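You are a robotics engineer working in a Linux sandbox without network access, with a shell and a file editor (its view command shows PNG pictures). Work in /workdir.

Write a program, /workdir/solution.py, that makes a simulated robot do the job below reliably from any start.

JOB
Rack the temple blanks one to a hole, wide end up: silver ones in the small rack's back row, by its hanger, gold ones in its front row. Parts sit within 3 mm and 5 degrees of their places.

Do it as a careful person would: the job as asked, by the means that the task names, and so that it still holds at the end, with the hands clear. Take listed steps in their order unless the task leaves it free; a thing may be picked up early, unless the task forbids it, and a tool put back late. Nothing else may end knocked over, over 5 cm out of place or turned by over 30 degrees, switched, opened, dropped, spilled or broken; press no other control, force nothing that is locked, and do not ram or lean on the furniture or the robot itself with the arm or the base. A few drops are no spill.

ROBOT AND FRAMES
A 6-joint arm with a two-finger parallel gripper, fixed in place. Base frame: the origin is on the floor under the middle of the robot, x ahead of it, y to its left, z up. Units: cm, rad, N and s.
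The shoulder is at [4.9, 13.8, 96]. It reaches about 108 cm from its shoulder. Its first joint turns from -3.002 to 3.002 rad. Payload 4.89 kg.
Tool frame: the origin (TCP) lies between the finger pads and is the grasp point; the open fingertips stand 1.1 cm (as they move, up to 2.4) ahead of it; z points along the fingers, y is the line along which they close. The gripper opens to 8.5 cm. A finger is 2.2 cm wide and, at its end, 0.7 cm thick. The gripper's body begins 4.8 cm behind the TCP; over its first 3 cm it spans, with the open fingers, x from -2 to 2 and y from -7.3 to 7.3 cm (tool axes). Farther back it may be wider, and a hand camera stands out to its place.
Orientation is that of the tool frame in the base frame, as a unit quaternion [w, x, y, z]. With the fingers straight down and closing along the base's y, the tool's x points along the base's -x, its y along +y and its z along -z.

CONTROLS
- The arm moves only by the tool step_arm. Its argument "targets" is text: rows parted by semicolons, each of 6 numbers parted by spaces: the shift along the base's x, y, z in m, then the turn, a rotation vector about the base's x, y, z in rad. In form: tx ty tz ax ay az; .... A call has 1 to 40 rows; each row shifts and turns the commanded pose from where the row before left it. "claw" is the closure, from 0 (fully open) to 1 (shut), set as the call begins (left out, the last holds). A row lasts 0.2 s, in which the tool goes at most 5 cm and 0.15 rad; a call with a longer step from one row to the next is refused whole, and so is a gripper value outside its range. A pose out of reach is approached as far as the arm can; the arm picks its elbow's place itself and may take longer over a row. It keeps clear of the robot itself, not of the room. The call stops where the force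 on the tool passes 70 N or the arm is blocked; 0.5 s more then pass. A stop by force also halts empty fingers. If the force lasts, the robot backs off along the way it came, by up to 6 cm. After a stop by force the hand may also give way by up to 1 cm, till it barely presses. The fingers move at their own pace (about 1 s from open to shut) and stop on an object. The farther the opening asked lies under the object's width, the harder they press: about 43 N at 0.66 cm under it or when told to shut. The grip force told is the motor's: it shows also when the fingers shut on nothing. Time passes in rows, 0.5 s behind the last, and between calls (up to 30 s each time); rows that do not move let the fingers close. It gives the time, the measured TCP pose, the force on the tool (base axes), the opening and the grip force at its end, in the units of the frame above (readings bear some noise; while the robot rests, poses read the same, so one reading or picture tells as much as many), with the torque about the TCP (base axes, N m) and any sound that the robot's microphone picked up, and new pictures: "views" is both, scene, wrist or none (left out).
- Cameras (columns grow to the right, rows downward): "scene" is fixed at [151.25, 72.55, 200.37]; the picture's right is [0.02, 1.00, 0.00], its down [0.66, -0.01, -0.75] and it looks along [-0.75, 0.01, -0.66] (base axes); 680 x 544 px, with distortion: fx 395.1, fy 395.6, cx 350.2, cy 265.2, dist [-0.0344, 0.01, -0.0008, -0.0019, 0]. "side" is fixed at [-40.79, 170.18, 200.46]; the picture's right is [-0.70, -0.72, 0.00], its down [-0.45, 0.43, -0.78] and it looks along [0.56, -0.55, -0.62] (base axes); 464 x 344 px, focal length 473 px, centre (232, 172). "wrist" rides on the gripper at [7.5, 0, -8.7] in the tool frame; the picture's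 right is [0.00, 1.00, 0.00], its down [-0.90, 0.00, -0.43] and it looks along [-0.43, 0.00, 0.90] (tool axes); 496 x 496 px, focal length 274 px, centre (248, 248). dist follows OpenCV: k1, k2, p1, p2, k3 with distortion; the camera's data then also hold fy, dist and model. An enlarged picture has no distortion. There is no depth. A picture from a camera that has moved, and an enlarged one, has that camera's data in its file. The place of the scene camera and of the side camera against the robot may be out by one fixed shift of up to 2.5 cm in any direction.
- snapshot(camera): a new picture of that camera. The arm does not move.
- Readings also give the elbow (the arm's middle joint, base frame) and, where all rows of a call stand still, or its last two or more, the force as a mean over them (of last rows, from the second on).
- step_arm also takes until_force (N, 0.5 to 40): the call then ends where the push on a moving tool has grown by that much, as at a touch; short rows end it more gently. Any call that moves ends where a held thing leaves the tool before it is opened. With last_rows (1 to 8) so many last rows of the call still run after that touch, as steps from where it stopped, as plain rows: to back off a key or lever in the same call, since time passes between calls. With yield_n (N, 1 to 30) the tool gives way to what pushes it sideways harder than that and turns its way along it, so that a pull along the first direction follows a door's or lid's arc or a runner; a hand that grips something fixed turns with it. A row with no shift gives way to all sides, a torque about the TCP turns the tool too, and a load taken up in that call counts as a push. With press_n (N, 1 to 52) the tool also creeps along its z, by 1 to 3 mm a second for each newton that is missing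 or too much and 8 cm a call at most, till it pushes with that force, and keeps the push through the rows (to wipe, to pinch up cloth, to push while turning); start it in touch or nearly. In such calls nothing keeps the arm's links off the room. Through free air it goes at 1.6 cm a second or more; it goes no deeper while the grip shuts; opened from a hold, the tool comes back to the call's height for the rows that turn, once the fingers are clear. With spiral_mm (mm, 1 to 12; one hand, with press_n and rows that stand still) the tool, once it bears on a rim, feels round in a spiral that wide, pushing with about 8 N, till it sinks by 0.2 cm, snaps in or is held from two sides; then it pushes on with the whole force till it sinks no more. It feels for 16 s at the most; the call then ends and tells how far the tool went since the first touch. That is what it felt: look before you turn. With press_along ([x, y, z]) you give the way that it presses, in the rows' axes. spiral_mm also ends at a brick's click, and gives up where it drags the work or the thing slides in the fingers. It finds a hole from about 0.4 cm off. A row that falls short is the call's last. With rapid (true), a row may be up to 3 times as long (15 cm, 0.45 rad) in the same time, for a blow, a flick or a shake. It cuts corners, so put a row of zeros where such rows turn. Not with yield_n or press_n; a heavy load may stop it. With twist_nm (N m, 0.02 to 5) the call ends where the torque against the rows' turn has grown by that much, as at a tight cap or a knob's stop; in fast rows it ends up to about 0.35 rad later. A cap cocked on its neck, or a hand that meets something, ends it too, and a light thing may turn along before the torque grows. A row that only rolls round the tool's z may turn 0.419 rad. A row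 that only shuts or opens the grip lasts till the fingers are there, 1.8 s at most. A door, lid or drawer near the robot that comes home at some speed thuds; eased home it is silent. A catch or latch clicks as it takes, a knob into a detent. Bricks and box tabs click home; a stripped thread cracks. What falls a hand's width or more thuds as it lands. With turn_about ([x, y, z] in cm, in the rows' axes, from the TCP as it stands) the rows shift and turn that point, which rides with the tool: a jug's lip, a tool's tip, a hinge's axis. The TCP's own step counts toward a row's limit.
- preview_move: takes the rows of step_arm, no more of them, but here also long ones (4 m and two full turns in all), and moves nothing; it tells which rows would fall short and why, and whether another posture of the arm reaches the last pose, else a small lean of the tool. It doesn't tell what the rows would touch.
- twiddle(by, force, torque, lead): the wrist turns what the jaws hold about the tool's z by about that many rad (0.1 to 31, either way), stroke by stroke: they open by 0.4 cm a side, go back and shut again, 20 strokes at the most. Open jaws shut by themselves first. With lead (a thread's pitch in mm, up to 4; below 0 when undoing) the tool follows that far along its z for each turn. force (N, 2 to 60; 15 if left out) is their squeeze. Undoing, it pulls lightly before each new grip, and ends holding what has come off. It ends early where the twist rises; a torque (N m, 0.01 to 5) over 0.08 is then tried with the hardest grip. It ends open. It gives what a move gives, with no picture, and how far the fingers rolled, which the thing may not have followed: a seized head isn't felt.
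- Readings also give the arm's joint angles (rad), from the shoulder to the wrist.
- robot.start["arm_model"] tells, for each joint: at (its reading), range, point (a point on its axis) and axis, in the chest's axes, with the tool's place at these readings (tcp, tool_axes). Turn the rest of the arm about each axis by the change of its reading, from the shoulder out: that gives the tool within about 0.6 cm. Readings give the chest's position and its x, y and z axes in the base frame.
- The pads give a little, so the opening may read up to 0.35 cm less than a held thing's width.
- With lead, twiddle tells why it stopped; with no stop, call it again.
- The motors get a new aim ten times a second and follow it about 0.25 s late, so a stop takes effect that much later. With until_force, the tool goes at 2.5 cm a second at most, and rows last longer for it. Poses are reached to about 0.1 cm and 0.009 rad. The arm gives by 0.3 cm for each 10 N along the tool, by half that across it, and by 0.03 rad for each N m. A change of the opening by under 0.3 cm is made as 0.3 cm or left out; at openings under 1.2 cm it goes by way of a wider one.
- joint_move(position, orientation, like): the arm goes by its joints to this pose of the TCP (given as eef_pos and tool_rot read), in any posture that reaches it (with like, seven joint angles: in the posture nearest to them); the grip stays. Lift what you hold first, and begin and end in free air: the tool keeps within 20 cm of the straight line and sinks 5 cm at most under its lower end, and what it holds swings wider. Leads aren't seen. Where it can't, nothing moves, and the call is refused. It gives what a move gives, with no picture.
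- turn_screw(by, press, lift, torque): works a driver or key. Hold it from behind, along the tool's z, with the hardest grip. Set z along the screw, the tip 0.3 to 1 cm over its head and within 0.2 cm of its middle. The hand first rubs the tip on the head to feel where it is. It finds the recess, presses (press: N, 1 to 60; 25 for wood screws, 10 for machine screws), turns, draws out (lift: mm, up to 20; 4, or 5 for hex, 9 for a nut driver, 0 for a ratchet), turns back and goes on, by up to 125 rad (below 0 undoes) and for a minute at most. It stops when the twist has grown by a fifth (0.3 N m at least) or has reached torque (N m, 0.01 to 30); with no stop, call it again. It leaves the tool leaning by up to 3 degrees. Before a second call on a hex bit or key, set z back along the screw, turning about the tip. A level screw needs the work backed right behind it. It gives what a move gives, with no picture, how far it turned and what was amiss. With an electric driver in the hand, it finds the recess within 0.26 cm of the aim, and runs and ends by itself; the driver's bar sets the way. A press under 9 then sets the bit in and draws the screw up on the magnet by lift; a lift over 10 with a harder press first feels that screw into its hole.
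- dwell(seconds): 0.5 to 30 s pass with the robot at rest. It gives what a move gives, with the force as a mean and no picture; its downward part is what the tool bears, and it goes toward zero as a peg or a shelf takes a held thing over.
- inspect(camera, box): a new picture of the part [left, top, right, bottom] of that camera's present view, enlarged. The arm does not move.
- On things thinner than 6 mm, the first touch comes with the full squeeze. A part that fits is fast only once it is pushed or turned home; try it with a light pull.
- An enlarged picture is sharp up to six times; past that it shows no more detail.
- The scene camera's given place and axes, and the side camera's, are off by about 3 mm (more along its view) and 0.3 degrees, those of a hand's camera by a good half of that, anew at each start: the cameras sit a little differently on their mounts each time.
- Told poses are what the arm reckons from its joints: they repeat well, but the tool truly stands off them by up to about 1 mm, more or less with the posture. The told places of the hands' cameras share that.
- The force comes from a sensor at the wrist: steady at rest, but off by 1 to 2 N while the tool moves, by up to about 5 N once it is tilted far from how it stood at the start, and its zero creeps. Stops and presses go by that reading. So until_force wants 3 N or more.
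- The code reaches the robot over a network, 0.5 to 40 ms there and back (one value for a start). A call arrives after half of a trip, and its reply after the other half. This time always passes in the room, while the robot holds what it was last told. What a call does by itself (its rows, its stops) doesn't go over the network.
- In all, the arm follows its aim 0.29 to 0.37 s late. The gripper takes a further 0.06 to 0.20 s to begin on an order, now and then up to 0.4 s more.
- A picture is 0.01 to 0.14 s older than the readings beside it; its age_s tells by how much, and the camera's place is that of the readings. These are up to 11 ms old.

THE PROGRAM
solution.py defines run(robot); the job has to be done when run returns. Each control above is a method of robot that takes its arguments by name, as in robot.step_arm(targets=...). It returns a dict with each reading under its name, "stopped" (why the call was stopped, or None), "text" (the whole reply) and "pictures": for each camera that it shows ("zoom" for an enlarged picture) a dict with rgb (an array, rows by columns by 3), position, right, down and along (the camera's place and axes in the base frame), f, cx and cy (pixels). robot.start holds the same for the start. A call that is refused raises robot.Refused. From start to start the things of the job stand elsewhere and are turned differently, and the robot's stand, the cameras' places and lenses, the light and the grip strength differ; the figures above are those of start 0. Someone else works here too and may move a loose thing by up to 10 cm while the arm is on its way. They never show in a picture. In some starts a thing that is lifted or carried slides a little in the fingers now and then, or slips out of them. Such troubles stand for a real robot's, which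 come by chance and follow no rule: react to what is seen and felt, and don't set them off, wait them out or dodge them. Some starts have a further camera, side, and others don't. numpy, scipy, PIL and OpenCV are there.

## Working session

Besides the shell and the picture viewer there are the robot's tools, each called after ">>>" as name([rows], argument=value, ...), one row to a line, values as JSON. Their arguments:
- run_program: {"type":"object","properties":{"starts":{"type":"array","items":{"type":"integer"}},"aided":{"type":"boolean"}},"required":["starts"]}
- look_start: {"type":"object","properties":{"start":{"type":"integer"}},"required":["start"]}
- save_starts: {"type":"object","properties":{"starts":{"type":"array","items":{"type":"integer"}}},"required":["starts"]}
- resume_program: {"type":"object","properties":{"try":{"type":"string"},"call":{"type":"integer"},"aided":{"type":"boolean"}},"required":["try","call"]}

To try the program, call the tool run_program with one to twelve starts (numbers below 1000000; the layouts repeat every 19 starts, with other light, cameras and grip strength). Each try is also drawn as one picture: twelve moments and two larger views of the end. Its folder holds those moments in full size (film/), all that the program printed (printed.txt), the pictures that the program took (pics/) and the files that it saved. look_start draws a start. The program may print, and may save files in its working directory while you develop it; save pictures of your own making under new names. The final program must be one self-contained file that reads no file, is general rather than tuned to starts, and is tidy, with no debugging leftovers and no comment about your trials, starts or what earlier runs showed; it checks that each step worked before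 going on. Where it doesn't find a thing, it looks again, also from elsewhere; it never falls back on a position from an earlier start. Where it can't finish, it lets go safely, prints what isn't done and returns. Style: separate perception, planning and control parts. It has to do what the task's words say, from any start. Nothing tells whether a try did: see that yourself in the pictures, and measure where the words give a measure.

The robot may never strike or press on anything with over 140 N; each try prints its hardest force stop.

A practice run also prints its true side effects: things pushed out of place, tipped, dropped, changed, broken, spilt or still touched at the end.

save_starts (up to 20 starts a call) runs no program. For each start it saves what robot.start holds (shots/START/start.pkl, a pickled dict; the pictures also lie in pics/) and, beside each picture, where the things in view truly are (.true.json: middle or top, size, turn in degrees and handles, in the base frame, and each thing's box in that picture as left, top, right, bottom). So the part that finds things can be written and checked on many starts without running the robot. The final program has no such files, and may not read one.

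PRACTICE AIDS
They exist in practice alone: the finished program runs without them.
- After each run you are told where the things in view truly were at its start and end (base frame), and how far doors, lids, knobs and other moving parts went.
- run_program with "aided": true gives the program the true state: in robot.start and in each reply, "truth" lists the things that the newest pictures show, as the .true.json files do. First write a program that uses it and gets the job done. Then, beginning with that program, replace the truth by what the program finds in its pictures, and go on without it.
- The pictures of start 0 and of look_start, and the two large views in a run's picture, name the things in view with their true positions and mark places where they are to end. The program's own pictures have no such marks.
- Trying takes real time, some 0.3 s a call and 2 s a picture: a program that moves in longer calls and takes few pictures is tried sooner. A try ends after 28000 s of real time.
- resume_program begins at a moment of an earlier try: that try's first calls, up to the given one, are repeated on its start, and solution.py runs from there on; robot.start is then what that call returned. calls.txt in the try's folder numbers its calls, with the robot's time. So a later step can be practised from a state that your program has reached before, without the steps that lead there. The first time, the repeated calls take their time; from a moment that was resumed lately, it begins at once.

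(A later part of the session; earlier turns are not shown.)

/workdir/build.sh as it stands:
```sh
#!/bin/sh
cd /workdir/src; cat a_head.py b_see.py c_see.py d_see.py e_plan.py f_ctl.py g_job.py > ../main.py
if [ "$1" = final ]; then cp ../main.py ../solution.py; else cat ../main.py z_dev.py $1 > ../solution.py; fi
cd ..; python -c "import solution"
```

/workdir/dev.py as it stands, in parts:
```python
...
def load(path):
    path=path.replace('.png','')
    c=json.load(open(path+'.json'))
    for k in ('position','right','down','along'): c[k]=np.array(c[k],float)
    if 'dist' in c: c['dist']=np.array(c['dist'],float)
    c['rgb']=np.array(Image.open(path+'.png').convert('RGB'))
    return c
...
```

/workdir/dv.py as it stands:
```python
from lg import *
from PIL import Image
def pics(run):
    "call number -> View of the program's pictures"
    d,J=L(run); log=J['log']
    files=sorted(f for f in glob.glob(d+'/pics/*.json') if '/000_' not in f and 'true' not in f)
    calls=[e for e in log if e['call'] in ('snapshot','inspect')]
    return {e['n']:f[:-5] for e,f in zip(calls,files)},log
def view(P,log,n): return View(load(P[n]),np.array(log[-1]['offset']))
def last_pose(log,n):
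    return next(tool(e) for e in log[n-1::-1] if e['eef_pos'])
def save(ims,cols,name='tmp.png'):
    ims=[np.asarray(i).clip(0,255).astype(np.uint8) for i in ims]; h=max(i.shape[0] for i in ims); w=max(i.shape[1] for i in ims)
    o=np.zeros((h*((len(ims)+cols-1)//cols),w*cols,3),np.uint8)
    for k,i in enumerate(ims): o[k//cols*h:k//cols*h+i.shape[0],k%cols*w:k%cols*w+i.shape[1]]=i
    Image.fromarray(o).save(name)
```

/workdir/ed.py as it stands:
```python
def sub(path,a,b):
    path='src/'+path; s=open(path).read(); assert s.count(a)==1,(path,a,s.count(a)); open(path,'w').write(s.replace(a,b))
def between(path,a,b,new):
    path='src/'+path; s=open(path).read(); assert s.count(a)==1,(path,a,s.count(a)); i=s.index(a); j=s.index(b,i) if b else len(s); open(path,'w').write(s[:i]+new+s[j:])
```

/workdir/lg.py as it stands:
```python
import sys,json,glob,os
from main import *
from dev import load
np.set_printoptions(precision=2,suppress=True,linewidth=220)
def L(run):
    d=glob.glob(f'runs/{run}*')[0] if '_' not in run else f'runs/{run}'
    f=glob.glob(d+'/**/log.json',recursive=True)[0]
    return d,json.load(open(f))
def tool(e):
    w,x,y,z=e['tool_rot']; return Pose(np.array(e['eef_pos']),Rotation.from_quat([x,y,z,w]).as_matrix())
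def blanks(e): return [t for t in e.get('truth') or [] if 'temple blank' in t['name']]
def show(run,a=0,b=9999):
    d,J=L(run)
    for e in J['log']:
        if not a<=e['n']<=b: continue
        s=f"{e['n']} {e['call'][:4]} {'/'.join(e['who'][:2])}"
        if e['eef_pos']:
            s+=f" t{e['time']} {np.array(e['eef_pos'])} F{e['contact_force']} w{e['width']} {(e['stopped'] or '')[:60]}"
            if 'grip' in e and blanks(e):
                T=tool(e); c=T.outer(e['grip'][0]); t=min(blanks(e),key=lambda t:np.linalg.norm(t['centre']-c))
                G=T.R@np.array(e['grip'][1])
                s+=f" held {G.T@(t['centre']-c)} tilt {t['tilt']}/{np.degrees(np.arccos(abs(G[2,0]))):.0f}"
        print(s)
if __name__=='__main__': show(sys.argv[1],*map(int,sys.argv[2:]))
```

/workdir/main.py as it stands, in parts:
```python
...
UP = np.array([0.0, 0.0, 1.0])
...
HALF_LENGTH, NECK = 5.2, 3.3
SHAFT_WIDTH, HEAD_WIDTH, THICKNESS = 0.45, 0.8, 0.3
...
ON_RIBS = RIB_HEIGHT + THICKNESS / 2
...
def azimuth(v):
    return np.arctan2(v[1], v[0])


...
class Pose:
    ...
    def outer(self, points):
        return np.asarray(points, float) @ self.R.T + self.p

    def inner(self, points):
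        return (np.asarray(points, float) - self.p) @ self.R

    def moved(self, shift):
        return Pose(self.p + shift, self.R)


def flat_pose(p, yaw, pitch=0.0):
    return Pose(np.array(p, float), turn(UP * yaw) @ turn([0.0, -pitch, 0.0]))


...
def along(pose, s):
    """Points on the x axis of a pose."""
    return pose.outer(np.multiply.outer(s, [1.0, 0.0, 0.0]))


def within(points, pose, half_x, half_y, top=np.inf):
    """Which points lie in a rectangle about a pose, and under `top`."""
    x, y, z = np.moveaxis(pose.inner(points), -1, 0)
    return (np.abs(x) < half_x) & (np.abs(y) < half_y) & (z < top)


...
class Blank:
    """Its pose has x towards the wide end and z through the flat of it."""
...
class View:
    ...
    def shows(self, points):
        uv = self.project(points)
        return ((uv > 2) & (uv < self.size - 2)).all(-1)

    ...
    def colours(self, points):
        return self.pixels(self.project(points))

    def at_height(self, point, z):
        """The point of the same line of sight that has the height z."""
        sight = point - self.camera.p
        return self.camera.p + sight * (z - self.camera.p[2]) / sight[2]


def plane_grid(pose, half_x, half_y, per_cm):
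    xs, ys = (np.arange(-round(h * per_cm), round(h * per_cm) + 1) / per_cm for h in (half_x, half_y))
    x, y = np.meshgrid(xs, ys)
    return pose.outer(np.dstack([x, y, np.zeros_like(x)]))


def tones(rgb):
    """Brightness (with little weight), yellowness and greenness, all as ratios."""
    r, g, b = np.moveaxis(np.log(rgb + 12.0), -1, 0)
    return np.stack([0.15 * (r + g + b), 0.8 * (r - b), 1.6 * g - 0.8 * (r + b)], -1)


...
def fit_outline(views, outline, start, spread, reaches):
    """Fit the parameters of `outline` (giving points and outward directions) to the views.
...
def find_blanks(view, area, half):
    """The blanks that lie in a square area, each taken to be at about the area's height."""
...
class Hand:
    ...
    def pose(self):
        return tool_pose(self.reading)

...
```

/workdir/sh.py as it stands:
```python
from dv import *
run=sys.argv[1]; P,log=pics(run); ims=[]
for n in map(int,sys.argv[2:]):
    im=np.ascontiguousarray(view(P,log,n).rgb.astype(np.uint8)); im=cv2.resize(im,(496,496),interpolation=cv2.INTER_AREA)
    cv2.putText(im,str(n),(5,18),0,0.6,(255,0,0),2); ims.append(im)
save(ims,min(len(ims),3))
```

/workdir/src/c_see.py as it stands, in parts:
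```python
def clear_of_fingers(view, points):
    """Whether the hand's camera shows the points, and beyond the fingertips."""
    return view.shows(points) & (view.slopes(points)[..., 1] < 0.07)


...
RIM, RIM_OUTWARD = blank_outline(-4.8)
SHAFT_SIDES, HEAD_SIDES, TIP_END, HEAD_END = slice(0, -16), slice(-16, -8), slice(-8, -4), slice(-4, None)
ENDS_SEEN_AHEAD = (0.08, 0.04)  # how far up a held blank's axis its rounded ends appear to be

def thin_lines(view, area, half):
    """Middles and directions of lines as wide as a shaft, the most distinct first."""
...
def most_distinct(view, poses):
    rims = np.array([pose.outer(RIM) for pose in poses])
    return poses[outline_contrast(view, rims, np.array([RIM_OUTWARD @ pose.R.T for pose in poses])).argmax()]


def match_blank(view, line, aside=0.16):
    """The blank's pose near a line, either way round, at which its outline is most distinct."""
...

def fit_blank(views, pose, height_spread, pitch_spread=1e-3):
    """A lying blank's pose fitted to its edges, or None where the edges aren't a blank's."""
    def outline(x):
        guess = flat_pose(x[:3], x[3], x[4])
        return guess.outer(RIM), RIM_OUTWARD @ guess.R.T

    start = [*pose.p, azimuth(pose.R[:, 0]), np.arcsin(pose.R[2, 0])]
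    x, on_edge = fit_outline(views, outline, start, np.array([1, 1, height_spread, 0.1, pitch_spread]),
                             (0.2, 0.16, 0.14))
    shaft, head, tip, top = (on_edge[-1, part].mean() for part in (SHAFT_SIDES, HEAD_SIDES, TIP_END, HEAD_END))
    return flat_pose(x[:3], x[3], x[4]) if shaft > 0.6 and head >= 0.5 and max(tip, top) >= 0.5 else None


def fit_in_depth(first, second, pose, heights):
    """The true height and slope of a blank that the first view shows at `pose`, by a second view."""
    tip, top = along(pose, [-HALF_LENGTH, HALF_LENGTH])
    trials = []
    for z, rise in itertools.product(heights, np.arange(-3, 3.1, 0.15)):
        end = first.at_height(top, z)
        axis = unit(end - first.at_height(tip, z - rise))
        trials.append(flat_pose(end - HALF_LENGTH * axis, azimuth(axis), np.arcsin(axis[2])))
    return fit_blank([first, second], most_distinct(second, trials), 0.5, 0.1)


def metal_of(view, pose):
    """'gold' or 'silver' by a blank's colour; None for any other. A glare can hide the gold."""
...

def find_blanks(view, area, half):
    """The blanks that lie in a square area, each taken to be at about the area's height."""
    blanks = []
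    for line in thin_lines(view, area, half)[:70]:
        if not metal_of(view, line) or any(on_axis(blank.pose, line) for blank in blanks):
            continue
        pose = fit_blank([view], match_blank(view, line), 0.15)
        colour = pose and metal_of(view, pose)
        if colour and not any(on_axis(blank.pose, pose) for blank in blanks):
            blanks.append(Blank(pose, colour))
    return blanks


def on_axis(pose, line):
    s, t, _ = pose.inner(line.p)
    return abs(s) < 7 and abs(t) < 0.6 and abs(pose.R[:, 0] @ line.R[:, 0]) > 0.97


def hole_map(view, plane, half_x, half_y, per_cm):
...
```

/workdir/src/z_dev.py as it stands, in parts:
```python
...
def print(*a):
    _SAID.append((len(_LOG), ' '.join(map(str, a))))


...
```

View /workdir/tmp.png

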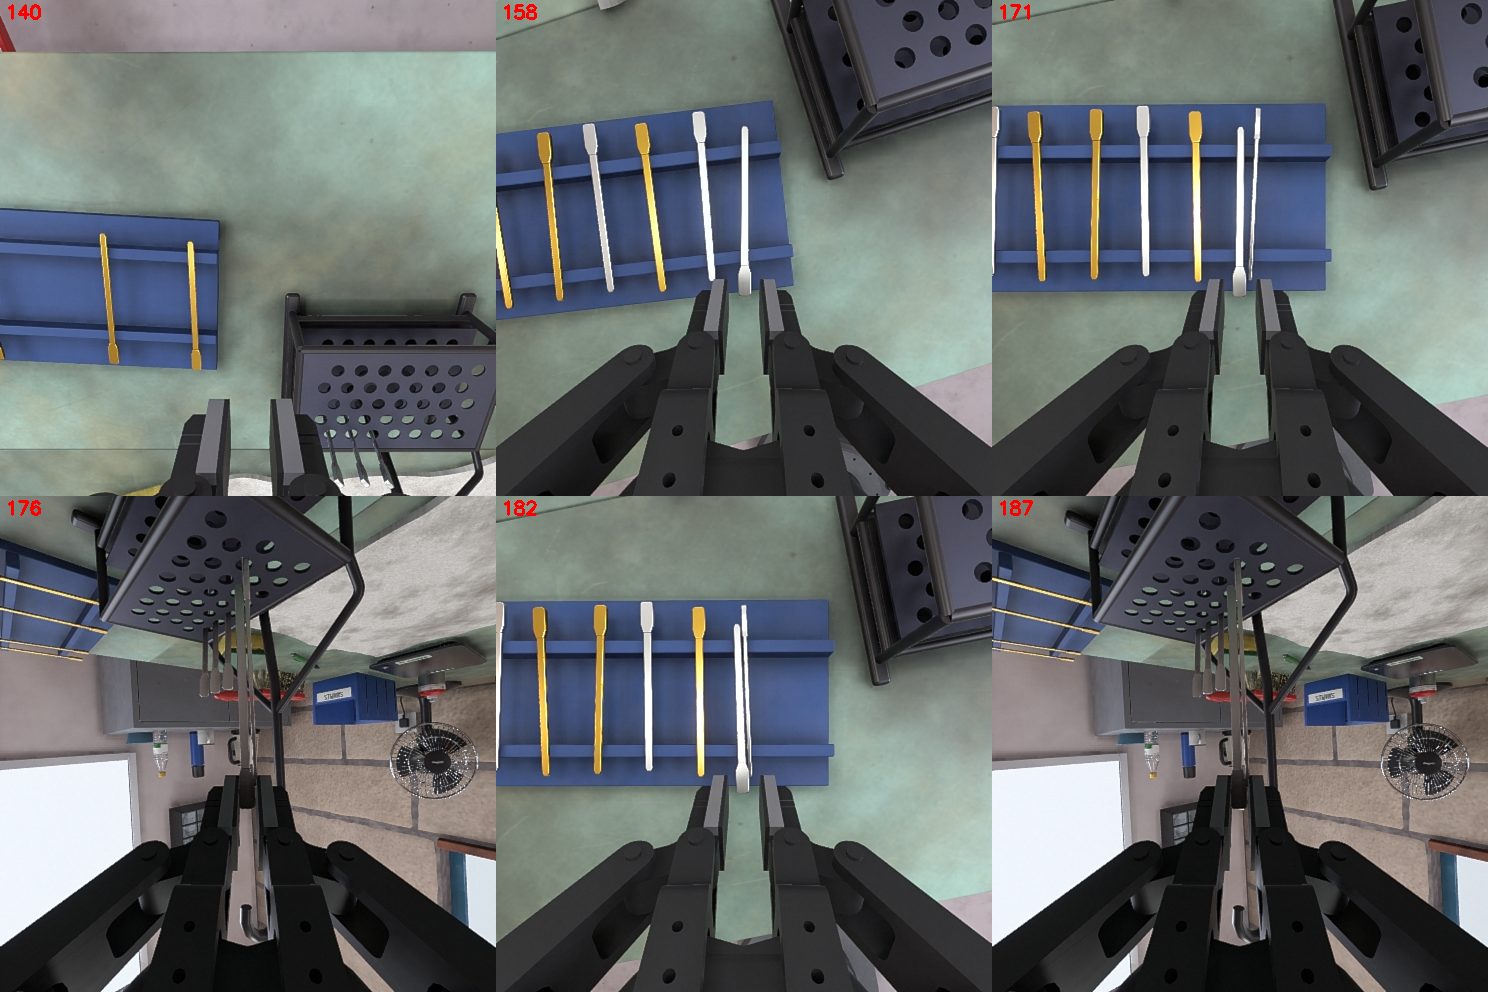

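```bash
cd /workdir && python lg.py 011_start24 1 9 | cut -c1-90;  python sh.py 011_start24 4 131 133 135 144 145
```

```text
1 step travel/locate_rack t3.4 [  0.03  85.29 116.13] F[-1.0, -0.9, 0.7] w8.52 
2 snap look/locate_rack
3 step travel/locate_rack t9.2 [ 78.08  28.69 112.5 ] F[0.0, 0.4, 1.2] w8.52 
4 snap look/locate_rack
5 insp zoom/locate_rack
6 step open_to/locate_rack t11.7 [ 78.06  28.71 112.51] F[0.0, 0.2, 1.4] w1.51 
7 step travel/look_from t13.4 [83.2  32.2  97.63] F[-0.2, -0.5, 1.0] w1.51 
8 snap look/scan
9 insp zoom/scan
```

View /workdir/tmp.png

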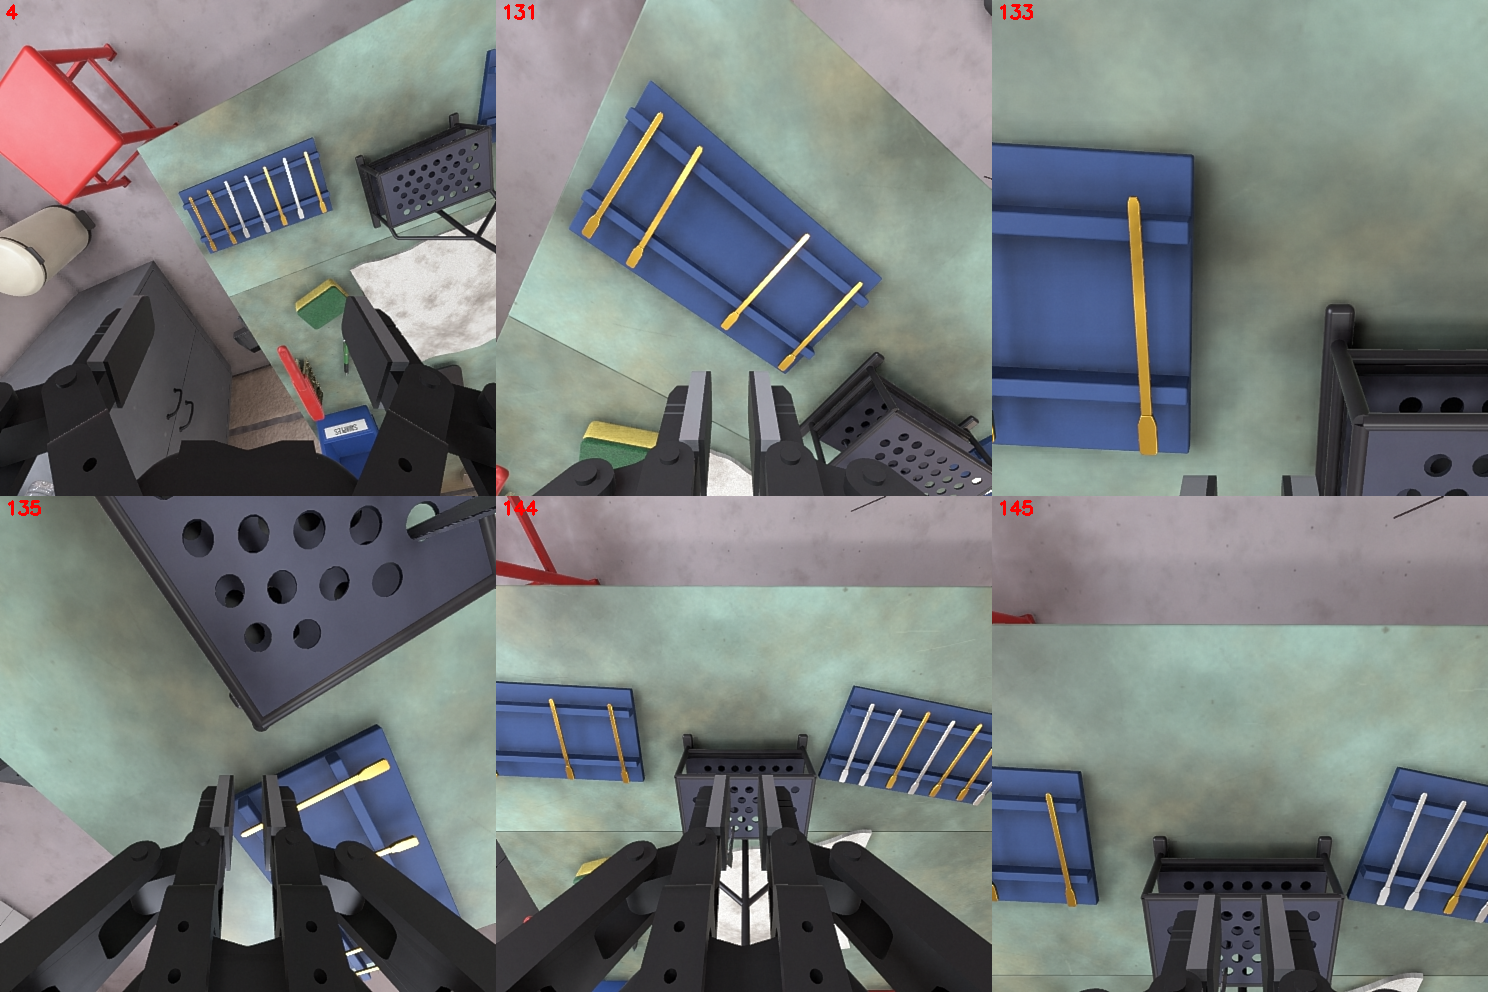

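```bash
cd /workdir && cat > t_fp.py <<'EOF'
from dv import *
import pickle
# replay all scans; list detections with their truth distance and some measures
rows=[]
for p in sorted(glob.glob('runs/011*')):
    run=os.path.basename(p); P,log=pics(run)
    for n in P:
        e=log[n-1]
        if e['who'][:2]==['zoom','scan']:
            v=view(P,log,n); rack=Pose(*map(np.array,e['rack'])); bench=rack.p[2]-7
            c=v.at_height(v.camera.p+v.camera.R[:,2],bench+ON_RIBS)
            area=Pose(c,rack.R); found=find_blanks(v,area,14)
            T=np.array([t['centre'] for t in blanks(e)]).reshape(-1,3)
            for b in found:
                d=min([np.linalg.norm(v.at_height(t,b.pose.p[2])-b.pose.p) for t in T]+[99])
                rows.append((run,n,b,d))
            miss=[t for t in blanks(e) if 60<t['tilt']<120 and within(np.array(t['centre']),area,9,9) and not any(np.linalg.norm(v.at_height(np.array(t['centre']),b.pose.p[2])-b.pose.p)<0.6 for b in found)]
            if miss: print('miss',run,n,[(t['name'][:4],t['centre'],t['tilt']) for t in miss])
pickle.dump(rows,open('fp.pkl','wb'))
print(len(rows))
for run,n,b,d in rows:
    if d>0.5: print('false',run,n,b.colour,b.pose.p,b.pose.R[:,0],round(d,1))
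EOF
time python t_fp.py
```

```text
miss 011_start34 272 [('silv', [71.8, 27.3, 78.2], 92)]
miss 011_start34 450 [('silv', [72.9, 31.2, 77.8], 109)]
miss 011_start34 457 [('silv', [72.9, 31.2, 77.8], 109)]
miss 011_start34 465 [('silv', [72.9, 31.2, 77.8], 109)]
miss 011_start34 470 [('silv', [72.9, 31.2, 77.8], 109)]
miss 011_start34 478 [('gold', [83.7, 20.2, 78.1], 90)]
miss 011_start34 540 [('silv', [68.4, 24.8, 78.2], 104)]
miss 011_start34 545 [('silv', [68.4, 24.8, 78.2], 104)]
miss 011_start34 560 [('silv', [68.4, 24.8, 78.2], 104)]
miss 011_start34 594 [('silv', [68.4, 24.8, 78.2], 104), ('gold', [80.6, 22.0, 78.1], 90)]
miss 011_start34 606 [('gold', [83.7, 20.2, 78.1], 90)]
miss 011_start34 638 [('silv', [68.4, 24.8, 78.2], 104)]
322
false 011_start24 145 silver [74.46 44.57 78.18] [ 0.73 -0.68  0.  ] 5.7
false 011_start27 76 gold [60.15 67.12 78.23] [-0.34 -0.94  0.  ] 3.5
false 011_start28 76 silver [68.71 38.1  78.33] [-0.97  0.23 -0.  ] 5.1
false 011_start28 76 silver [61.37 62.41 78.75] [ 0.86 -0.51 -0.  ] 17.3
false 011_start29 151 silver [78.98 39.18 77.95] [-0.51  0.86 -0.  ] 3.2
false 011_start29 295 silver [67.22 33.68 78.15] [ 0.74  0.67 -0.  ] 3.5
false 011_start29 343 silver [70.71 45.66 77.86] [ 0.17  0.99 -0.  ] 0.9
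false 011_start29 343 silver [67.83 45.78 77.81] [-0.96 -0.27  0.  ] 2.6
false 011_start29 343 silver [71.75 44.22 78.1 ] [-0.21 -0.98  0.  ] 1.0
false 011_start29 343 gold [90.33 40.27 78.43] [ 0.89 -0.45  0.  ] 12.4
false 011_start29 343 silver [73.83 42.63 77.95] [-0.94 -0.34  0.  ] 1.3
false 011_start29 343 silver [75.07 52.89 78.08] [ 0.78 -0.63 -0.  ] 7.7
false 011_start29 343 silver [81.63 47.06 77.74] [-0.68  0.73 -0.  ] 8.1
false 011_start29 568 silver [70.02 38.69 77.82] [ 0.06  1.   -0.  ] 9.3
false 011_start32 257 silver [67.66 47.96 77.14] [-0.27 -0.96  0.  ] 7.5
false 011_start34 260 silver [66.08 38.25 78.05] [ 0.65 -0.76 -0.  ] 5.1
false 011_start34 260 silver [65.56 36.59 78.37] [ 0.41 -0.91 -0.  ] 3.6
false 011_start34 478 silver [72.25 30.15 78.03] [ 0.55  0.84 -0.  ] 1.2
false 011_start34 540 silver [66.95 33.34 77.93] [-0.43  0.9  -0.  ] 3.4
false 011_start34 582 silver [68.72 43.49 78.22] [-0.97  0.23 -0.  ] 4.8
false 011_start34 589 silver [56.27 48.4  78.11] [-0.71  0.7   0.  ] 13.3
false 011_start34 594 gold [77.82 16.73 78.16] [ 0.38  0.92 -0.  ] 5.9
false 011_start34 609 silver [66.7  52.1  78.38] [0.97 0.26 0.  ] 2.1
false 011_start34 609 silver [68.61 58.62 78.75] [-0.77  0.64  0.  ] 8.1
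false 011_start34 614 silver [61.97 63.41 78.09] [-0.92  0.4   0.  ] 14.4
false 011_start34 614 silver [60.76 50.97 78.08] [ 0.7   0.71 -0.  ] 5.9
false 011_start34 619 gold [82.59 25.8  78.18] [0.48 0.88 0.  ] 4.3
false 011_start34 619 silver [77.95 50.05 78.24] [-0.69  0.72  0.  ] 10.4
false 011_start34 619 gold [86.19 24.7  78.1 ] [0.5  0.87 0.  ] 5.1
false 011_start34 627 gold [85.28 22.81 78.04] [-0.49 -0.87  0.  ] 3.0
real	0m35.277s
user	0m39.173s
sys	0m2.006s
```

```bash
cd /workdir && cat > t_fp2.py <<'EOF'
from dv import *
import pickle
rows=pickle.load(open('fp.pkl','rb')); cache={}; out=[]
for run,n,b,d in rows:
    if run not in cache: cache[run]=pics(run)
    v=view(*cache[run],n)
    im=v.colours(plane_grid(b.pose.moved(UP*0.12),7,1.2,25))
    out.append((run[-2:],n,b.colour,d,im))
pickle.dump(out,open('fp2.pkl','wb'))
ims=[]
for r,n,c,d,im in out:
    if d>0.5:
        im=np.ascontiguousarray(im.astype(np.uint8)); cv2.putText(im,f'{r} {n}',(0,10),0,0.4,(255,0,0),1); ims.append(im)
ims+=[o[4] for o in out if o[3]<0.5][::29]
save(ims,4)
EOF
python t_fp2.py
```

```text
(no output)
```

View /workdir/tmp.png

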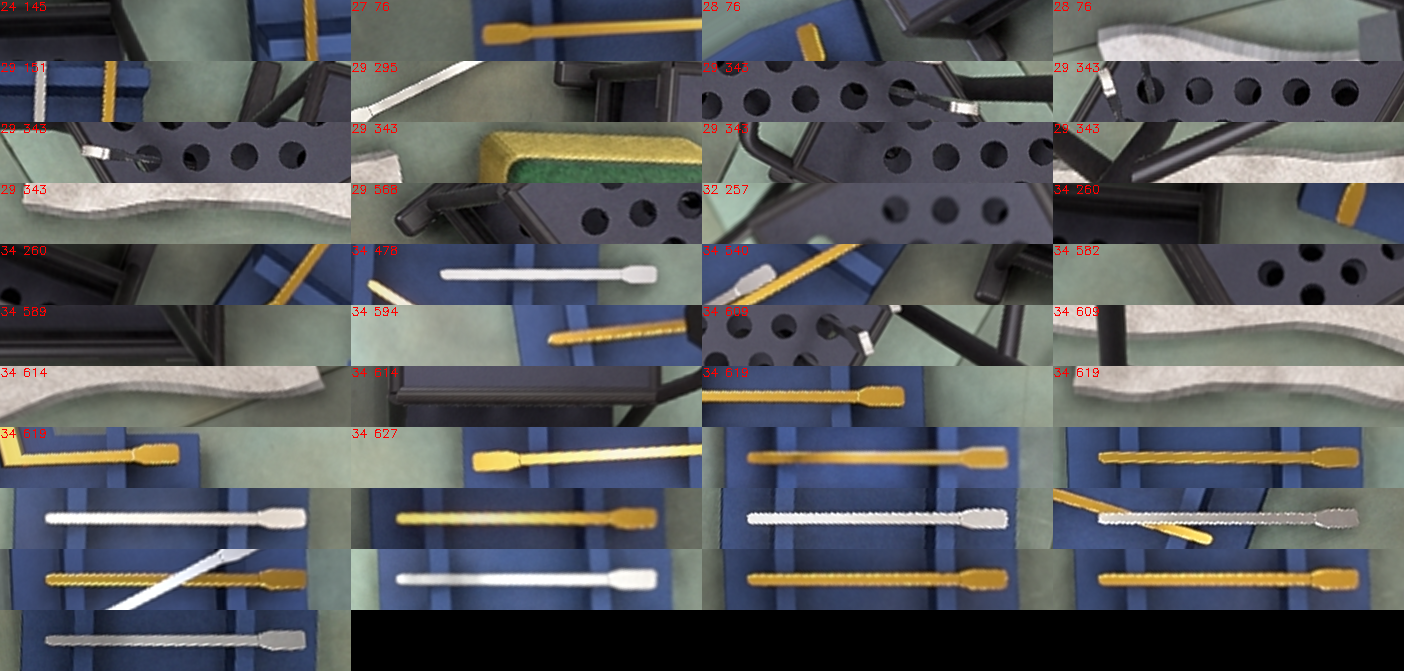

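```bash
cd /workdir && cat > drops.py <<'EOF'
from lg import *
for p in sorted(sum([glob.glob(f'runs/{r}*') for r in sys.argv[1:]],[])):
    run=os.path.basename(p); d,J=L(run); log=J['log']
    for i,e in enumerate(log):
        if 'grip' in e and e['eef_pos'] and e['width']<0.3 and e['who'][0]!='open_to' and 'rack' in e:
            rack=Pose(*map(np.array,e['rack'])); T=tool(e); G=T@Pose(*map(np.array,e['grip']))
            before=np.array([t['centre'] for f in log[max(0,i-6):i] for t in blanks(f)]).reshape(-1,3)
            new=[]
            for f in log[i+1:i+8] or [e]:
                for t in blanks(f):
                    c=np.array(t['centre'])
                    if np.linalg.norm(before-c,axis=1).min()>0.25 and not any(np.linalg.norm(c-x[0])<0.5 for x in new): new.append((c,t['tilt'],t['name'][0]))
            print(run[1:3],run[-2:],e['n'],e['who'][0],'at',rack.inner(G.p).round(0),'tilt %.0f'%np.degrees(np.arccos(G.R[2,0])),'->',[(k,(rack.inner(c)+[0,0,7]).round(1).tolist(),t) for c,t,k in new[:3]])
EOF
python drops.py 008 009 011
```

```text
08 28 78 travel at [-0. -8.  6.] tilt 33 -> [('s', [8.9, -11.5, -0.0], 90)]
08 29 15 _pick at [-16.  -9.  -1.] tilt 90 -> [('s', [-15.4, -9.1, 2.1], 90)]
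08 31 124 _pick at [14. -9. -1.] tilt 90 -> []
09 26 133 travel at [-17.  -8.   1.] tilt 56 -> [('g', [-19.4, -9.0, 2.4], 105)]
11 27 15 rise at [-32. -10.  -1.] tilt 90 -> []
11 27 72 rise at [-32. -12.  -1.] tilt 90 -> []
11 27 144 rise at [-24.  -8.  -1.] tilt 90 -> []
11 28 72 travel at [-3. -1.  7.] tilt 3 -> [('s', [-7.1, -14.0, 0.1], 90)]
11 29 44 travel at [-14.  -9.   2.] tilt 57 -> [('s', [-16.5, -1.9, 1.1], 102)]
11 29 147 rise at [15. -0. -1.] tilt 90 -> []
11 29 291 travel at [ 5. -8.  4.] tilt 84 -> [('s', [6.2, -10.9, 0.0], 90), ('s', [-16.6, -2.2, 1.1], 102)]
11 29 564 travel at [13. -6.  3.] tilt 83 -> [('s', [16.1, -5.1, 1.5], 107), ('s', [-16.6, -2.2, 1.1], 102)]
11 31 190 travel at [  3. -11.   6.] tilt 30 -> [('s', [13.4, -10.8, 2.0], 87)]
11 31 388 rise at [-23.  -8.  -1.] tilt 90 -> []
11 32 253 rise at [-15.  -4.  -1.] tilt 90 -> [('s', [-14.5, -4.8, 2.1], 90)]
11 34 256 travel at [  6. -12.   5.] tilt 50 -> [('s', [8.3, -8.9, 0.6], 95)]
11 34 268 travel at [16. -9.  2.] tilt 71 -> [('s', [19.3, -8.1, 2.2], 92)]
11 34 446 travel at [ 13. -13.   6.] tilt 86 -> [('g', [15.0, -8.4, 2.1], 90), ('s', [17.4, -4.6, 1.8], 109)]
11 34 536 travel at [ 16. -11.   2.] tilt 82 -> [('g', [14.8, -8.6, 2.1], 90), ('s', [18.7, -12.3, 2.2], 104)]
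```

```bash
cd /workdir && for s in 28 29 31 32 34; do echo "== $s: $(grep -v turned runs/011_start$s/printed.txt | sed 's/Setback: //;s/a blank //' | head -14 | tr '\n' ' ')"; done; python lg.py 011_start29 292 312 | cut -c1-150;  python lg.py 011_start34 257 282 | cut -c1-150
```

```text
== 28: 73 slipped out of the fingers. 595 Not done: 3 holes of the silver row are empty. 595 Not done: 7 holes of the gold row are empty. 595 calls 595 sim 1135.3 real 1407 
== 29: 45 slipped out of the fingers. 148 slipped out of the fingers. 155 is not as it seemed. 292 slipped out of the fingers. 340 is not where it was. 343 there is no clear way for the arm. 565 slipped out of the fingers. 627 Not done: 2 holes of the silver row are empty. 627 Not done: 7 holes of the gold row are empty. 627 calls 627 sim 1261.0 real 1520 
== 31: 191 slipped out of the fingers. 389 slipped out of the fingers. 611 Not done: 3 holes of the silver row are empty. 611 Not done: 7 holes of the gold row are empty. 611 calls 611 sim 1086.8 real 1297 
== 32: 254 slipped out of the fingers. 364 did not go into its hole. 632 Not done: 2 holes of the silver row are empty. 632 Not done: 7 holes of the gold row are empty. 632 calls 632 sim 1186.3 real 1417 
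== 34: 257 slipped out of the fingers. 269 slipped out of the fingers. 300 is not where it was. 447 slipped out of the fingers. 537 slipped out of the fingers. 579 is not where it was. 611 there is no clear way for the arm. 649 there is no clear way for the arm. 649 there is no clear way for the arm. 649 there is no clear way for the arm. 649 there is no clear way for the arm. 649 there is no clear way for the arm. 649 there is no clear way for the arm. 649 there is no clear way for the arm. 
292 step open_to/check_hold t572.6 [63.62 29.87 89.55] F[-0.3, 0.3, 0.1] w1.48 
293 step travel/look_from t577.7 [66.34 33.88 97.59] F[-0.1, 0.3, -0.5] w1.48 
294 snap look/scan
295 insp zoom/scan
296 step travel/look_from t580.6 [60.51 25.85 94.96] F[-0.1, 0.6, -0.6] w1.48 
297 insp zoom/place_stray
298 step travel/look_from t582.8 [59.99 46.22 96.65] F[-0.1, 0.3, -0.6] w1.48 
299 insp zoom/place_stray
300 step travel/pick t585.4 [65.81 31.26 82.52] F[-0.3, 0.4, -0.7] w1.48 
301 snap look/confirm
302 step lower/pick t588.7 [65.88 31.3  78.45] F[0.0, 0.7, 0.3] w1.48 stopped in row 13: the force on the tool changed by as much 
303 step open_to/pick t590.2 [65.88 31.3  78.45] F[-0.1, 0.7, -0.3] w0.41 
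304 step rise/pick t591.6 [65.86 31.31 82.4 ] F[0.2, 0.7, -0.6] w0.41  held [ 0.02 -0.05  0.03] tilt 90/88
305 step travel/lay t593.6 [79.78 32.82 84.44] F[-0.2, 0.2, -0.2] w0.41  held [-0.04 -0.01  0.01] tilt 92/90
306 step lower/lay t596.9 [79.79 32.81 80.53] F[0.2, 0.7, 0.6] w0.37 stopped in row 12: the force on the tool changed by as much  held [-0.03 -0.04  0
307 step open_to/lay t598.0 [79.79 32.81 80.52] F[0.1, 0.8, 0.0] w1.48  held [-0.03 -0.04 -0.07] tilt 90/90
308 step rise/lay t599.5 [79.8  32.82 84.51] F[0.2, 0.2, -0.3] w1.48 
309 step travel/pick t605.3 [74.75 29.65 83.74] F[-0.4, 0.9, 0.2] w1.48 
310 snap look/confirm
311 step lower/pick t608.4 [74.77 29.65 79.67] F[-0.4, 0.8, 0.1] w1.48 
312 step open_to/pick t609.7 [74.77 29.65 79.67] F[-0.7, 0.9, 0.2] w0.78 
257 step open_to/check_hold t468.4 [60.62 37.33 92.3 ] F[-0.7, -0.6, -0.3] w1.47 
258 step travel/look_from t470.4 [59.19 33.75 97.5 ] F[0.1, 0.8, 1.1] w1.47 
259 snap look/scan
260 insp zoom/scan
261 step travel/look_from t472.7 [58.15 28.84 95.41] F[-2.3, 0.8, 1.8] w1.47 
262 insp zoom/place_stray
263 step travel/pick t475.1 [80.95 28.02 83.49] F[0.8, -0.1, -0.6] w1.47 
264 snap look/confirm
265 step lower/pick t478.1 [80.95 27.93 79.53] F[1.0, 0.3, -0.7] w1.47 
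266 step open_to/pick t479.3 [80.94 27.94 79.52] F[0.4, 0.3, -0.5] w0.77 
267 step rise/pick t480.8 [80.98 27.97 83.55] F[-0.4, -0.5, -0.9] w0.77  held [ 0.05 -0.08  0.25] tilt 90/90
268 step travel/insert t482.4 [71.31 33.04 88.23] F[0.1, -0.9, -1.7] w0.0 stopped in row 5: the held thing left the tool; the commande held [-2.19  5.
269 step open_to/check_hold t483.6 [71.34 33.02 88.23] F[0.2, -0.9, -1.7] w1.47 
270 step travel/look_from t485.3 [68.7  28.46 97.47] F[-0.8, 1.0, 0.6] w1.47 
271 snap look/scan
272 insp zoom/scan
273 step travel/look_from t487.5 [58.68 28.64 94.9 ] F[-1.8, 0.7, 1.3] w1.47 
274 insp zoom/place_stray
275 step travel/pick t490.1 [47.27 51.29 83.46] F[-0.3, 0.2, -0.3] w1.47 
276 snap look/confirm
277 step lower/pick t493.2 [47.23 51.16 79.49] F[-0.6, 0.1, 1.0] w1.47 
278 step open_to/pick t494.4 [47.21 51.18 79.38] F[-0.7, -0.5, 1.3] w0.38 
279 step rise/pick t495.9 [47.18 51.16 83.37] F[0.1, 0.3, -0.1] w0.38  held [-0.08 -0.04  0.27] tilt 90/90
280 step travel/lay t497.0 [47.05 51.65 83.48] F[-0.9, 1.0, 1.1] w0.38  held [-0.06 -0.04  0.26] tilt 90/90
281 step lower/lay t500.0 [46.99 51.67 79.43] F[-0.2, 0.5, 1.2] w0.38  held [-0.04 -0.1   0.31] tilt 90/90
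282 step open_to/lay t501.1 [46.99 51.67 79.44] F[-0.2, 0.3, 1.5] w1.47  held [-0.04 -0.1   0.2 ] tilt 90/90
```

```bash
cd /workdir && cat > t_fp3.py <<'EOF'
from dv import *
import pickle
O=pickle.load(open('fp2.pkl','rb'))
def at(im,s,t): return tones(cv2.blur(im,(3,2))[np.round((np.asarray(t)+1.2)*25).astype(int),np.round((np.asarray(s)+7)*25).astype(int)])
def ridge(im,s,ti,to):
    l,r=at(im,s,-ti+0*s)-at(im,s,-to+0*s),at(im,s,ti+0*s)-at(im,s,to+0*s)
    return np.sqrt(np.maximum((l*r).sum(-1),0))
M=[]
for r,n,c,d,im in O:
    sh=ridge(im,np.linspace(-4.8,3,27),0.04,0.48); hd=ridge(im,np.linspace(4,4.9,7),0.26,0.68)
    beyond=[np.median(ridge(im,sg*np.linspace(5.5,5.9,5),0.04,o)) for sg,o in ((-1,0.48),(1,0.68))]
    near=np.median(ridge(im,np.linspace(-4.95,-4.6,5),0.04,0.48))
    M.append([d,np.percentile(sh,25),np.median(hd),near,*beyond])
M=np.array(M); ok=M[:,0]<0.5
print(np.percentile(M[ok],[0,1,3,10,50,90,97,99,100],axis=0))
for o,m in zip(O,M):
    if m[0]>0.5 or m[1]<0.3 or m[2]<0.25 or m[3]<0.25 or m[4]>0.2 or m[5]>0.2: print(o[:3],m)
EOF
python t_fp3.py
```

```text
[[0.01 0.   0.   0.   0.   0.  ]
 [0.01 0.31 0.23 0.   0.   0.  ]
 [0.02 0.52 0.54 0.51 0.   0.  ]
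 [0.04 0.58 0.58 0.6  0.   0.  ]
 [0.09 0.88 1.31 0.87 0.   0.  ]
 [0.17 1.48 1.42 1.48 0.02 0.02]
 [0.2  1.52 1.47 1.53 0.03 0.03]
 [0.29 1.54 1.51 1.59 0.1  0.04]
 [0.43 1.58 1.52 1.65 0.19 0.35]]
('24', 145, 'silver') [5.74 0.   0.31 0.23 0.29 0.24]
('27', 76, 'gold') [3.49 0.01 0.28 0.01 0.01 0.93]
('28', 76, 'silver') [5.06 0.   0.   0.   0.   0.  ]
('28', 76, 'silver') [17.3   0.    0.    0.    0.    0.04]
('29', 48, 'silver') [0.28 0.34 0.24 0.61 0.   0.35]
('29', 151, 'silver') [3.23 0.01 0.19 0.36 0.23 0.01]
('29', 295, 'silver') [0.38 0.33 0.34 0.01 0.   0.01]
('29', 295, 'silver') [3.48 0.   0.   0.36 0.03 0.  ]
('29', 343, 'silver') [0.9  0.   0.69 0.   0.   0.7 ]
('29', 343, 'silver') [2.59 0.01 0.43 0.   0.04 0.02]
('29', 343, 'silver') [1.02 0.   0.2  0.   0.   0.01]
('29', 343, 'gold') [12.41  0.    0.42  0.    0.    0.5 ]
('29', 343, 'silver') [1.32 0.   0.43 0.   0.   0.01]
('29', 343, 'silver') [7.67 0.   0.12 0.   0.13 0.05]
('29', 343, 'silver') [8.12 0.   0.13 0.   0.14 0.  ]
('29', 568, 'silver') [0.42 0.   0.2  0.   0.   0.03]
('29', 568, 'silver') [9.28 0.   0.29 0.   0.01 0.  ]
('29', 577, 'silver') [0.23 0.1  0.21 0.   0.1  0.02]
('31', 194, 'silver') [0.19 0.16 0.59 0.59 0.   0.  ]
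('32', 257, 'silver') [7.51 0.   0.26 0.13 0.02 0.  ]
('34', 260, 'silver') [0.28 0.41 0.36 0.   0.   0.02]
('34', 260, 'silver') [5.1  0.   0.09 0.12 0.08 0.  ]
('34', 260, 'silver') [3.63 0.   0.3  0.25 0.   0.  ]
('34', 272, 'silver') [0.43 0.35 0.3  0.   0.   0.01]
('34', 379, 'silver') [0.14 0.62 0.   0.71 0.   0.  ]
('34', 478, 'silver') [1.16 0.62 0.33 0.   0.   0.01]
('34', 540, 'silver') [3.41 0.   0.06 0.   0.08 0.31]
('34', 555, 'gold') [0.04 0.45 1.14 0.21 0.15 0.  ]
('34', 582, 'silver') [4.79 0.   0.01 0.01 0.   0.  ]
('34', 589, 'silver') [13.32  0.02  0.    0.3   0.19  0.  ]
('34', 594, 'gold') [5.94 0.   0.44 0.01 0.   0.41]
('34', 609, 'silver') [2.07 0.   0.   0.   0.18 0.  ]
('34', 609, 'silver') [8.08 0.04 0.15 0.01 0.   0.  ]
('34', 614, 'silver') [14.4   0.    0.1   0.    0.    0.18]
('34', 614, 'silver') [5.86 0.14 0.   0.18 0.   0.57]
('34', 619, 'gold') [4.28 0.6  0.   1.41 1.37 0.02]
('34', 619, 'silver') [10.44  0.    0.13  0.    0.11  0.  ]
('34', 619, 'gold') [5.14 0.01 0.01 1.08 0.92 0.  ]
('34', 627, 'gold') [3.04 0.   0.21 0.   0.01 0.61]
```

```bash
cd /workdir && cp -r src old/src_011 && python - <<'EOF'
from ed import *
sub('c_see.py','''SHAFT_SIDES, HEAD_SIDES, TIP_END, HEAD_END = slice(0, -16), slice(-16, -8), slice(-8, -4), slice(-4, None)
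''','''TIP_END, HEAD_END = slice(-8, -4), slice(-4, None)
''')
between('c_see.py','def fit_blank(','def fit_in_depth','''def match_length(view, pose):
    """The pose, moved along the line of sight to its wide end, at which its length looks right."""
    sight = along(pose, HALF_LENGTH) - view.camera.p
    return most_distinct(view, [pose.moved(sight * k) for k in np.arange(-0.12, 0.25, 0.005)])


def stands_out(view, pose, first, last, inner, outer):
    """How much a stretch of a blank differs from what lies on its two sides, at each point."""
    strips = [[[s, t, 0.4 * THICKNESS] for s in np.arange(first, last, 0.1)] for t in (-outer, -inner, inner, outer)]
    a, b, c, d = tones(view.colours(pose.outer(strips)))
    return np.sqrt(np.maximum(((b - a) * (c - d)).sum(-1), 0))


def is_blank(view, pose):
    """Whether a shaft and a wide end show at this pose, and the shaft doesn't run on beyond them."""
    shaft = np.percentile(stands_out(view, pose, -4.8, 3, 0.04, 0.48), 35)
    head = np.percentile(stands_out(view, pose, 3.9, 5, 0.26, 0.68), 70)
    beyond = max(np.percentile(stands_out(view, pose, s, s + 0.8, 0.04, 0.48), 25) for s in (-6.4, 5.6))
    return min(shaft, head) > 0.15 and beyond < 0.6 * shaft


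def fit_blank(views, pose, height_spread, pitch_spread=1e-3):
    """A lying blank's pose fitted to its edges, or None where the last view shows no blank."""
    def outline(x):
        guess = flat_pose(x[:3], x[3], x[4])
        return guess.outer(RIM), RIM_OUTWARD @ guess.R.T

    start = [*pose.p, azimuth(pose.R[:, 0]), np.arcsin(pose.R[2, 0])]
    x, _ = fit_outline(views, outline, start, np.array([1, 1, height_spread, 0.1, pitch_spread]), (0.2, 0.16, 0.14))
    pose = flat_pose(x[:3], x[3], x[4])
    return pose if is_blank(views[-1], pose) else None


''')
between('c_see.py','def find_blanks(','def on_axis','''def find_blanks(view, area, half):
    """The blanks that lie in a square area, each taken to be level and as high as its length tells."""
    blanks = []
    for line in thin_lines(view, area, half)[:70]:
        if not metal_of(view, line) or any(on_axis(seen_at(view, b.pose, line.p[2]), line) for b in blanks):
            continue
        pose = fit_blank([view], match_length(view, match_blank(view, line)), 1.0)
        colour = pose and view.shows(along(pose, [-5.5, 5.5])).all() and metal_of(view, pose)
        if colour and not any(on_axis(seen_at(view, b.pose, pose.p[2]), pose) for b in blanks):
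            blanks.append(Blank(pose, colour))
    return blanks


def seen_at(view, pose, z):
    return Pose(view.at_height(pose.p, z), pose.R)


''')
EOF
./build.sh && cat > t_fp.py <<'EOF'
from dv import *
import pickle
rows=[]; H=[]
for p in sorted(sum([glob.glob(f'runs/{r}*') for r in sys.argv[1:]],[])):
    run=os.path.basename(p); P,log=pics(run)
    for n in P:
        e=log[n-1]
        if e['who'][:2]==['zoom','scan']:
            v=view(P,log,n); rack=Pose(*map(np.array,e['rack'])); bench=rack.p[2]-7
            c=v.at_height(v.camera.p+v.camera.R[:,2],bench+ON_RIBS)
            area=Pose(c,rack.R); found=find_blanks(v,area,14)
            T=blanks(e); C=np.array([t['centre'] for t in T]).reshape(-1,3)
            for b in found:
                ds=[np.linalg.norm(v.at_height(t,b.pose.p[2])-b.pose.p) for t in C]+[99]; d=min(ds)
                if d>0.5: print('false',run,n,b.colour,b.pose.p,b.pose.R[:,0],round(d,1))
                else:
                    t=T[int(np.argmin(ds))]; H.append(b.pose.p[2]-t['centre'][2])
                    if t['name'][:4]!=b.colour[:4]: print('colour',run,n,t['name'],b.colour)
                    if t['tilt']!=90 or t['centre'][2]<78 or abs(b.pose.p[2]-bench-ON_RIBS)>0.45: print('  stray',run,n,t['centre'],t['tilt'],'app z %.1f'%b.pose.p[2],round(d,2))
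            miss=[t for t in T if 50<t['tilt']<130 and within(np.array(t['centre']),area,10,10) and clear_of_fingers(v,np.array(t['centre'])) and not any(np.linalg.norm(v.at_height(np.array(t['centre']),b.pose.p[2])-b.pose.p)<0.6 for b in found)]
            if miss: print('miss',run,n,[(t['name'][:4],t['centre'],t['tilt']) for t in miss])
print(len(H),np.percentile(H,[1,5,50,95,99]))
EOF
time python t_fp.py 011
```

```text
false 011_start19 7 silver [54.75 69.47 81.08] [ 0.96  0.28 -0.  ] 0.6
  stray 011_start19 10 [92.2, 23.5, 78.1] 90 app z 80.5 0.38
  stray 011_start27 76 [58.9, 63.9, 78.1] 90 app z 76.6 0.38
false 011_start29 48 silver [55.09 53.47 77.27] [0.7  0.71 0.  ] 0.5
false 011_start29 48 gold [45.79 61.93 75.45] [-0.88 -0.47  0.  ] 2.3
  stray 011_start29 295 [65.3, 31.2, 76.1] 90 app z 75.8 0.08
false 011_start29 295 gold [85.54 30.02 72.27] [ 0.85  0.52 -0.  ] 1.2
false 011_start29 568 gold [80.3  37.75 72.11] [ 0.83  0.55 -0.  ] 1.1
  stray 011_start29 568 [76.5, 28.6, 77.6] 107 app z 78.0 0.45
miss 011_start29 568 [('gold', [78.8, 35.9, 78.1], 90)]
  stray 011_start29 577 [76.5, 28.6, 77.6] 107 app z 78.0 0.23
  stray 011_start31 194 [65.6, 36.6, 78.2] 87 app z 78.8 0.19
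false 011_start32 10 silver [75.7  28.41 80.61] [ 0.82  0.57 -0.  ] 0.5
false 011_start32 10 silver [80.8  21.31 80.44] [ 0.83  0.56 -0.  ] 0.5
  stray 011_start34 260 [63.5, 34.5, 76.6] 95 app z 77.1 0.06
  stray 011_start34 272 [63.5, 34.5, 76.6] 95 app z 75.1 0.09
miss 011_start34 272 [('silv', [71.8, 27.3, 78.2], 92)]
miss 011_start34 379 [('silv', [71.5, 27.4, 78.1], 90)]
miss 011_start34 450 [('silv', [72.9, 31.2, 77.8], 109)]
miss 011_start34 457 [('silv', [72.9, 31.2, 77.8], 109)]
  stray 011_start34 465 [72.9, 31.2, 77.8] 109 app z 72.0 0.34
miss 011_start34 470 [('silv', [72.9, 31.2, 77.8], 109)]
false 011_start34 478 gold [86.69 18.62 71.49] [-0.55 -0.84  0.  ] 1.2
  stray 011_start34 478 [72.9, 31.2, 77.8] 109 app z 72.4 0.33
miss 011_start34 478 [('gold', [83.7, 20.2, 78.1], 90)]
miss 011_start34 540 [('silv', [68.4, 24.8, 78.2], 104)]
miss 011_start34 545 [('silv', [68.4, 24.8, 78.2], 104)]
miss 011_start34 560 [('silv', [68.4, 24.8, 78.2], 104)]
miss 011_start34 594 [('silv', [68.4, 24.8, 78.2], 104)]
  stray 011_start34 606 [83.7, 20.2, 78.1] 90 app z 77.2 0.26
290 [-1.48 -0.28 -0.11  0.1   0.43]
real	0m37.642s
user	0m41.310s
sys	0m2.323s
```

```bash
cd /workdir && cat > t_fp4.py <<'EOF'
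from dv import *
cases=[(19,7,[54.75,69.47,78.1]),(19,10,[92.2,23.5,78.1]),(27,76,[58.9,63.9,78.1]),(29,48,[45.8,61.9,78.1]),(29,295,[84,30,78.1]),(29,568,[78.8,35.9,78.1]),(32,10,[75.7,28.4,78.1]),(34,272,[71.8,27.3,78.2]),(34,379,[71.5,27.4,78.1]),(34,450,[72.9,31.2,77.8]),(34,478,[83.7,20.2,78.1]),(34,540,[68.4,24.8,78.2])]
ims=[]
for s,n,c in cases:
    P,log=pics(f'011_start{s}'); v=view(P,log,n); e=log[n-1]; rack=Pose(*map(np.array,e['rack']))
    area=Pose(v.at_height(v.camera.p+v.camera.R[:,2],78.1),rack.R); found=find_blanks(v,area,14)
    A=Pose(np.array(c),rack.R); im=np.ascontiguousarray(v.colours(plane_grid(A,8,8,22))[::-1].astype(np.uint8))
    for b in found:
        for q in b.pose.outer(RIM):
            x,y,_=A.inner(v.at_height(q,c[2])); cv2.circle(im,(int((x+8)*22),int((8-y)*22)),1,(255,0,0),-1)
    cv2.putText(im,f'{s} {n}',(0,12),0,0.5,(255,0,0),1); ims.append(im)
save(ims,4)
EOF
python t_fp4.py
```

```text
(no output)
```

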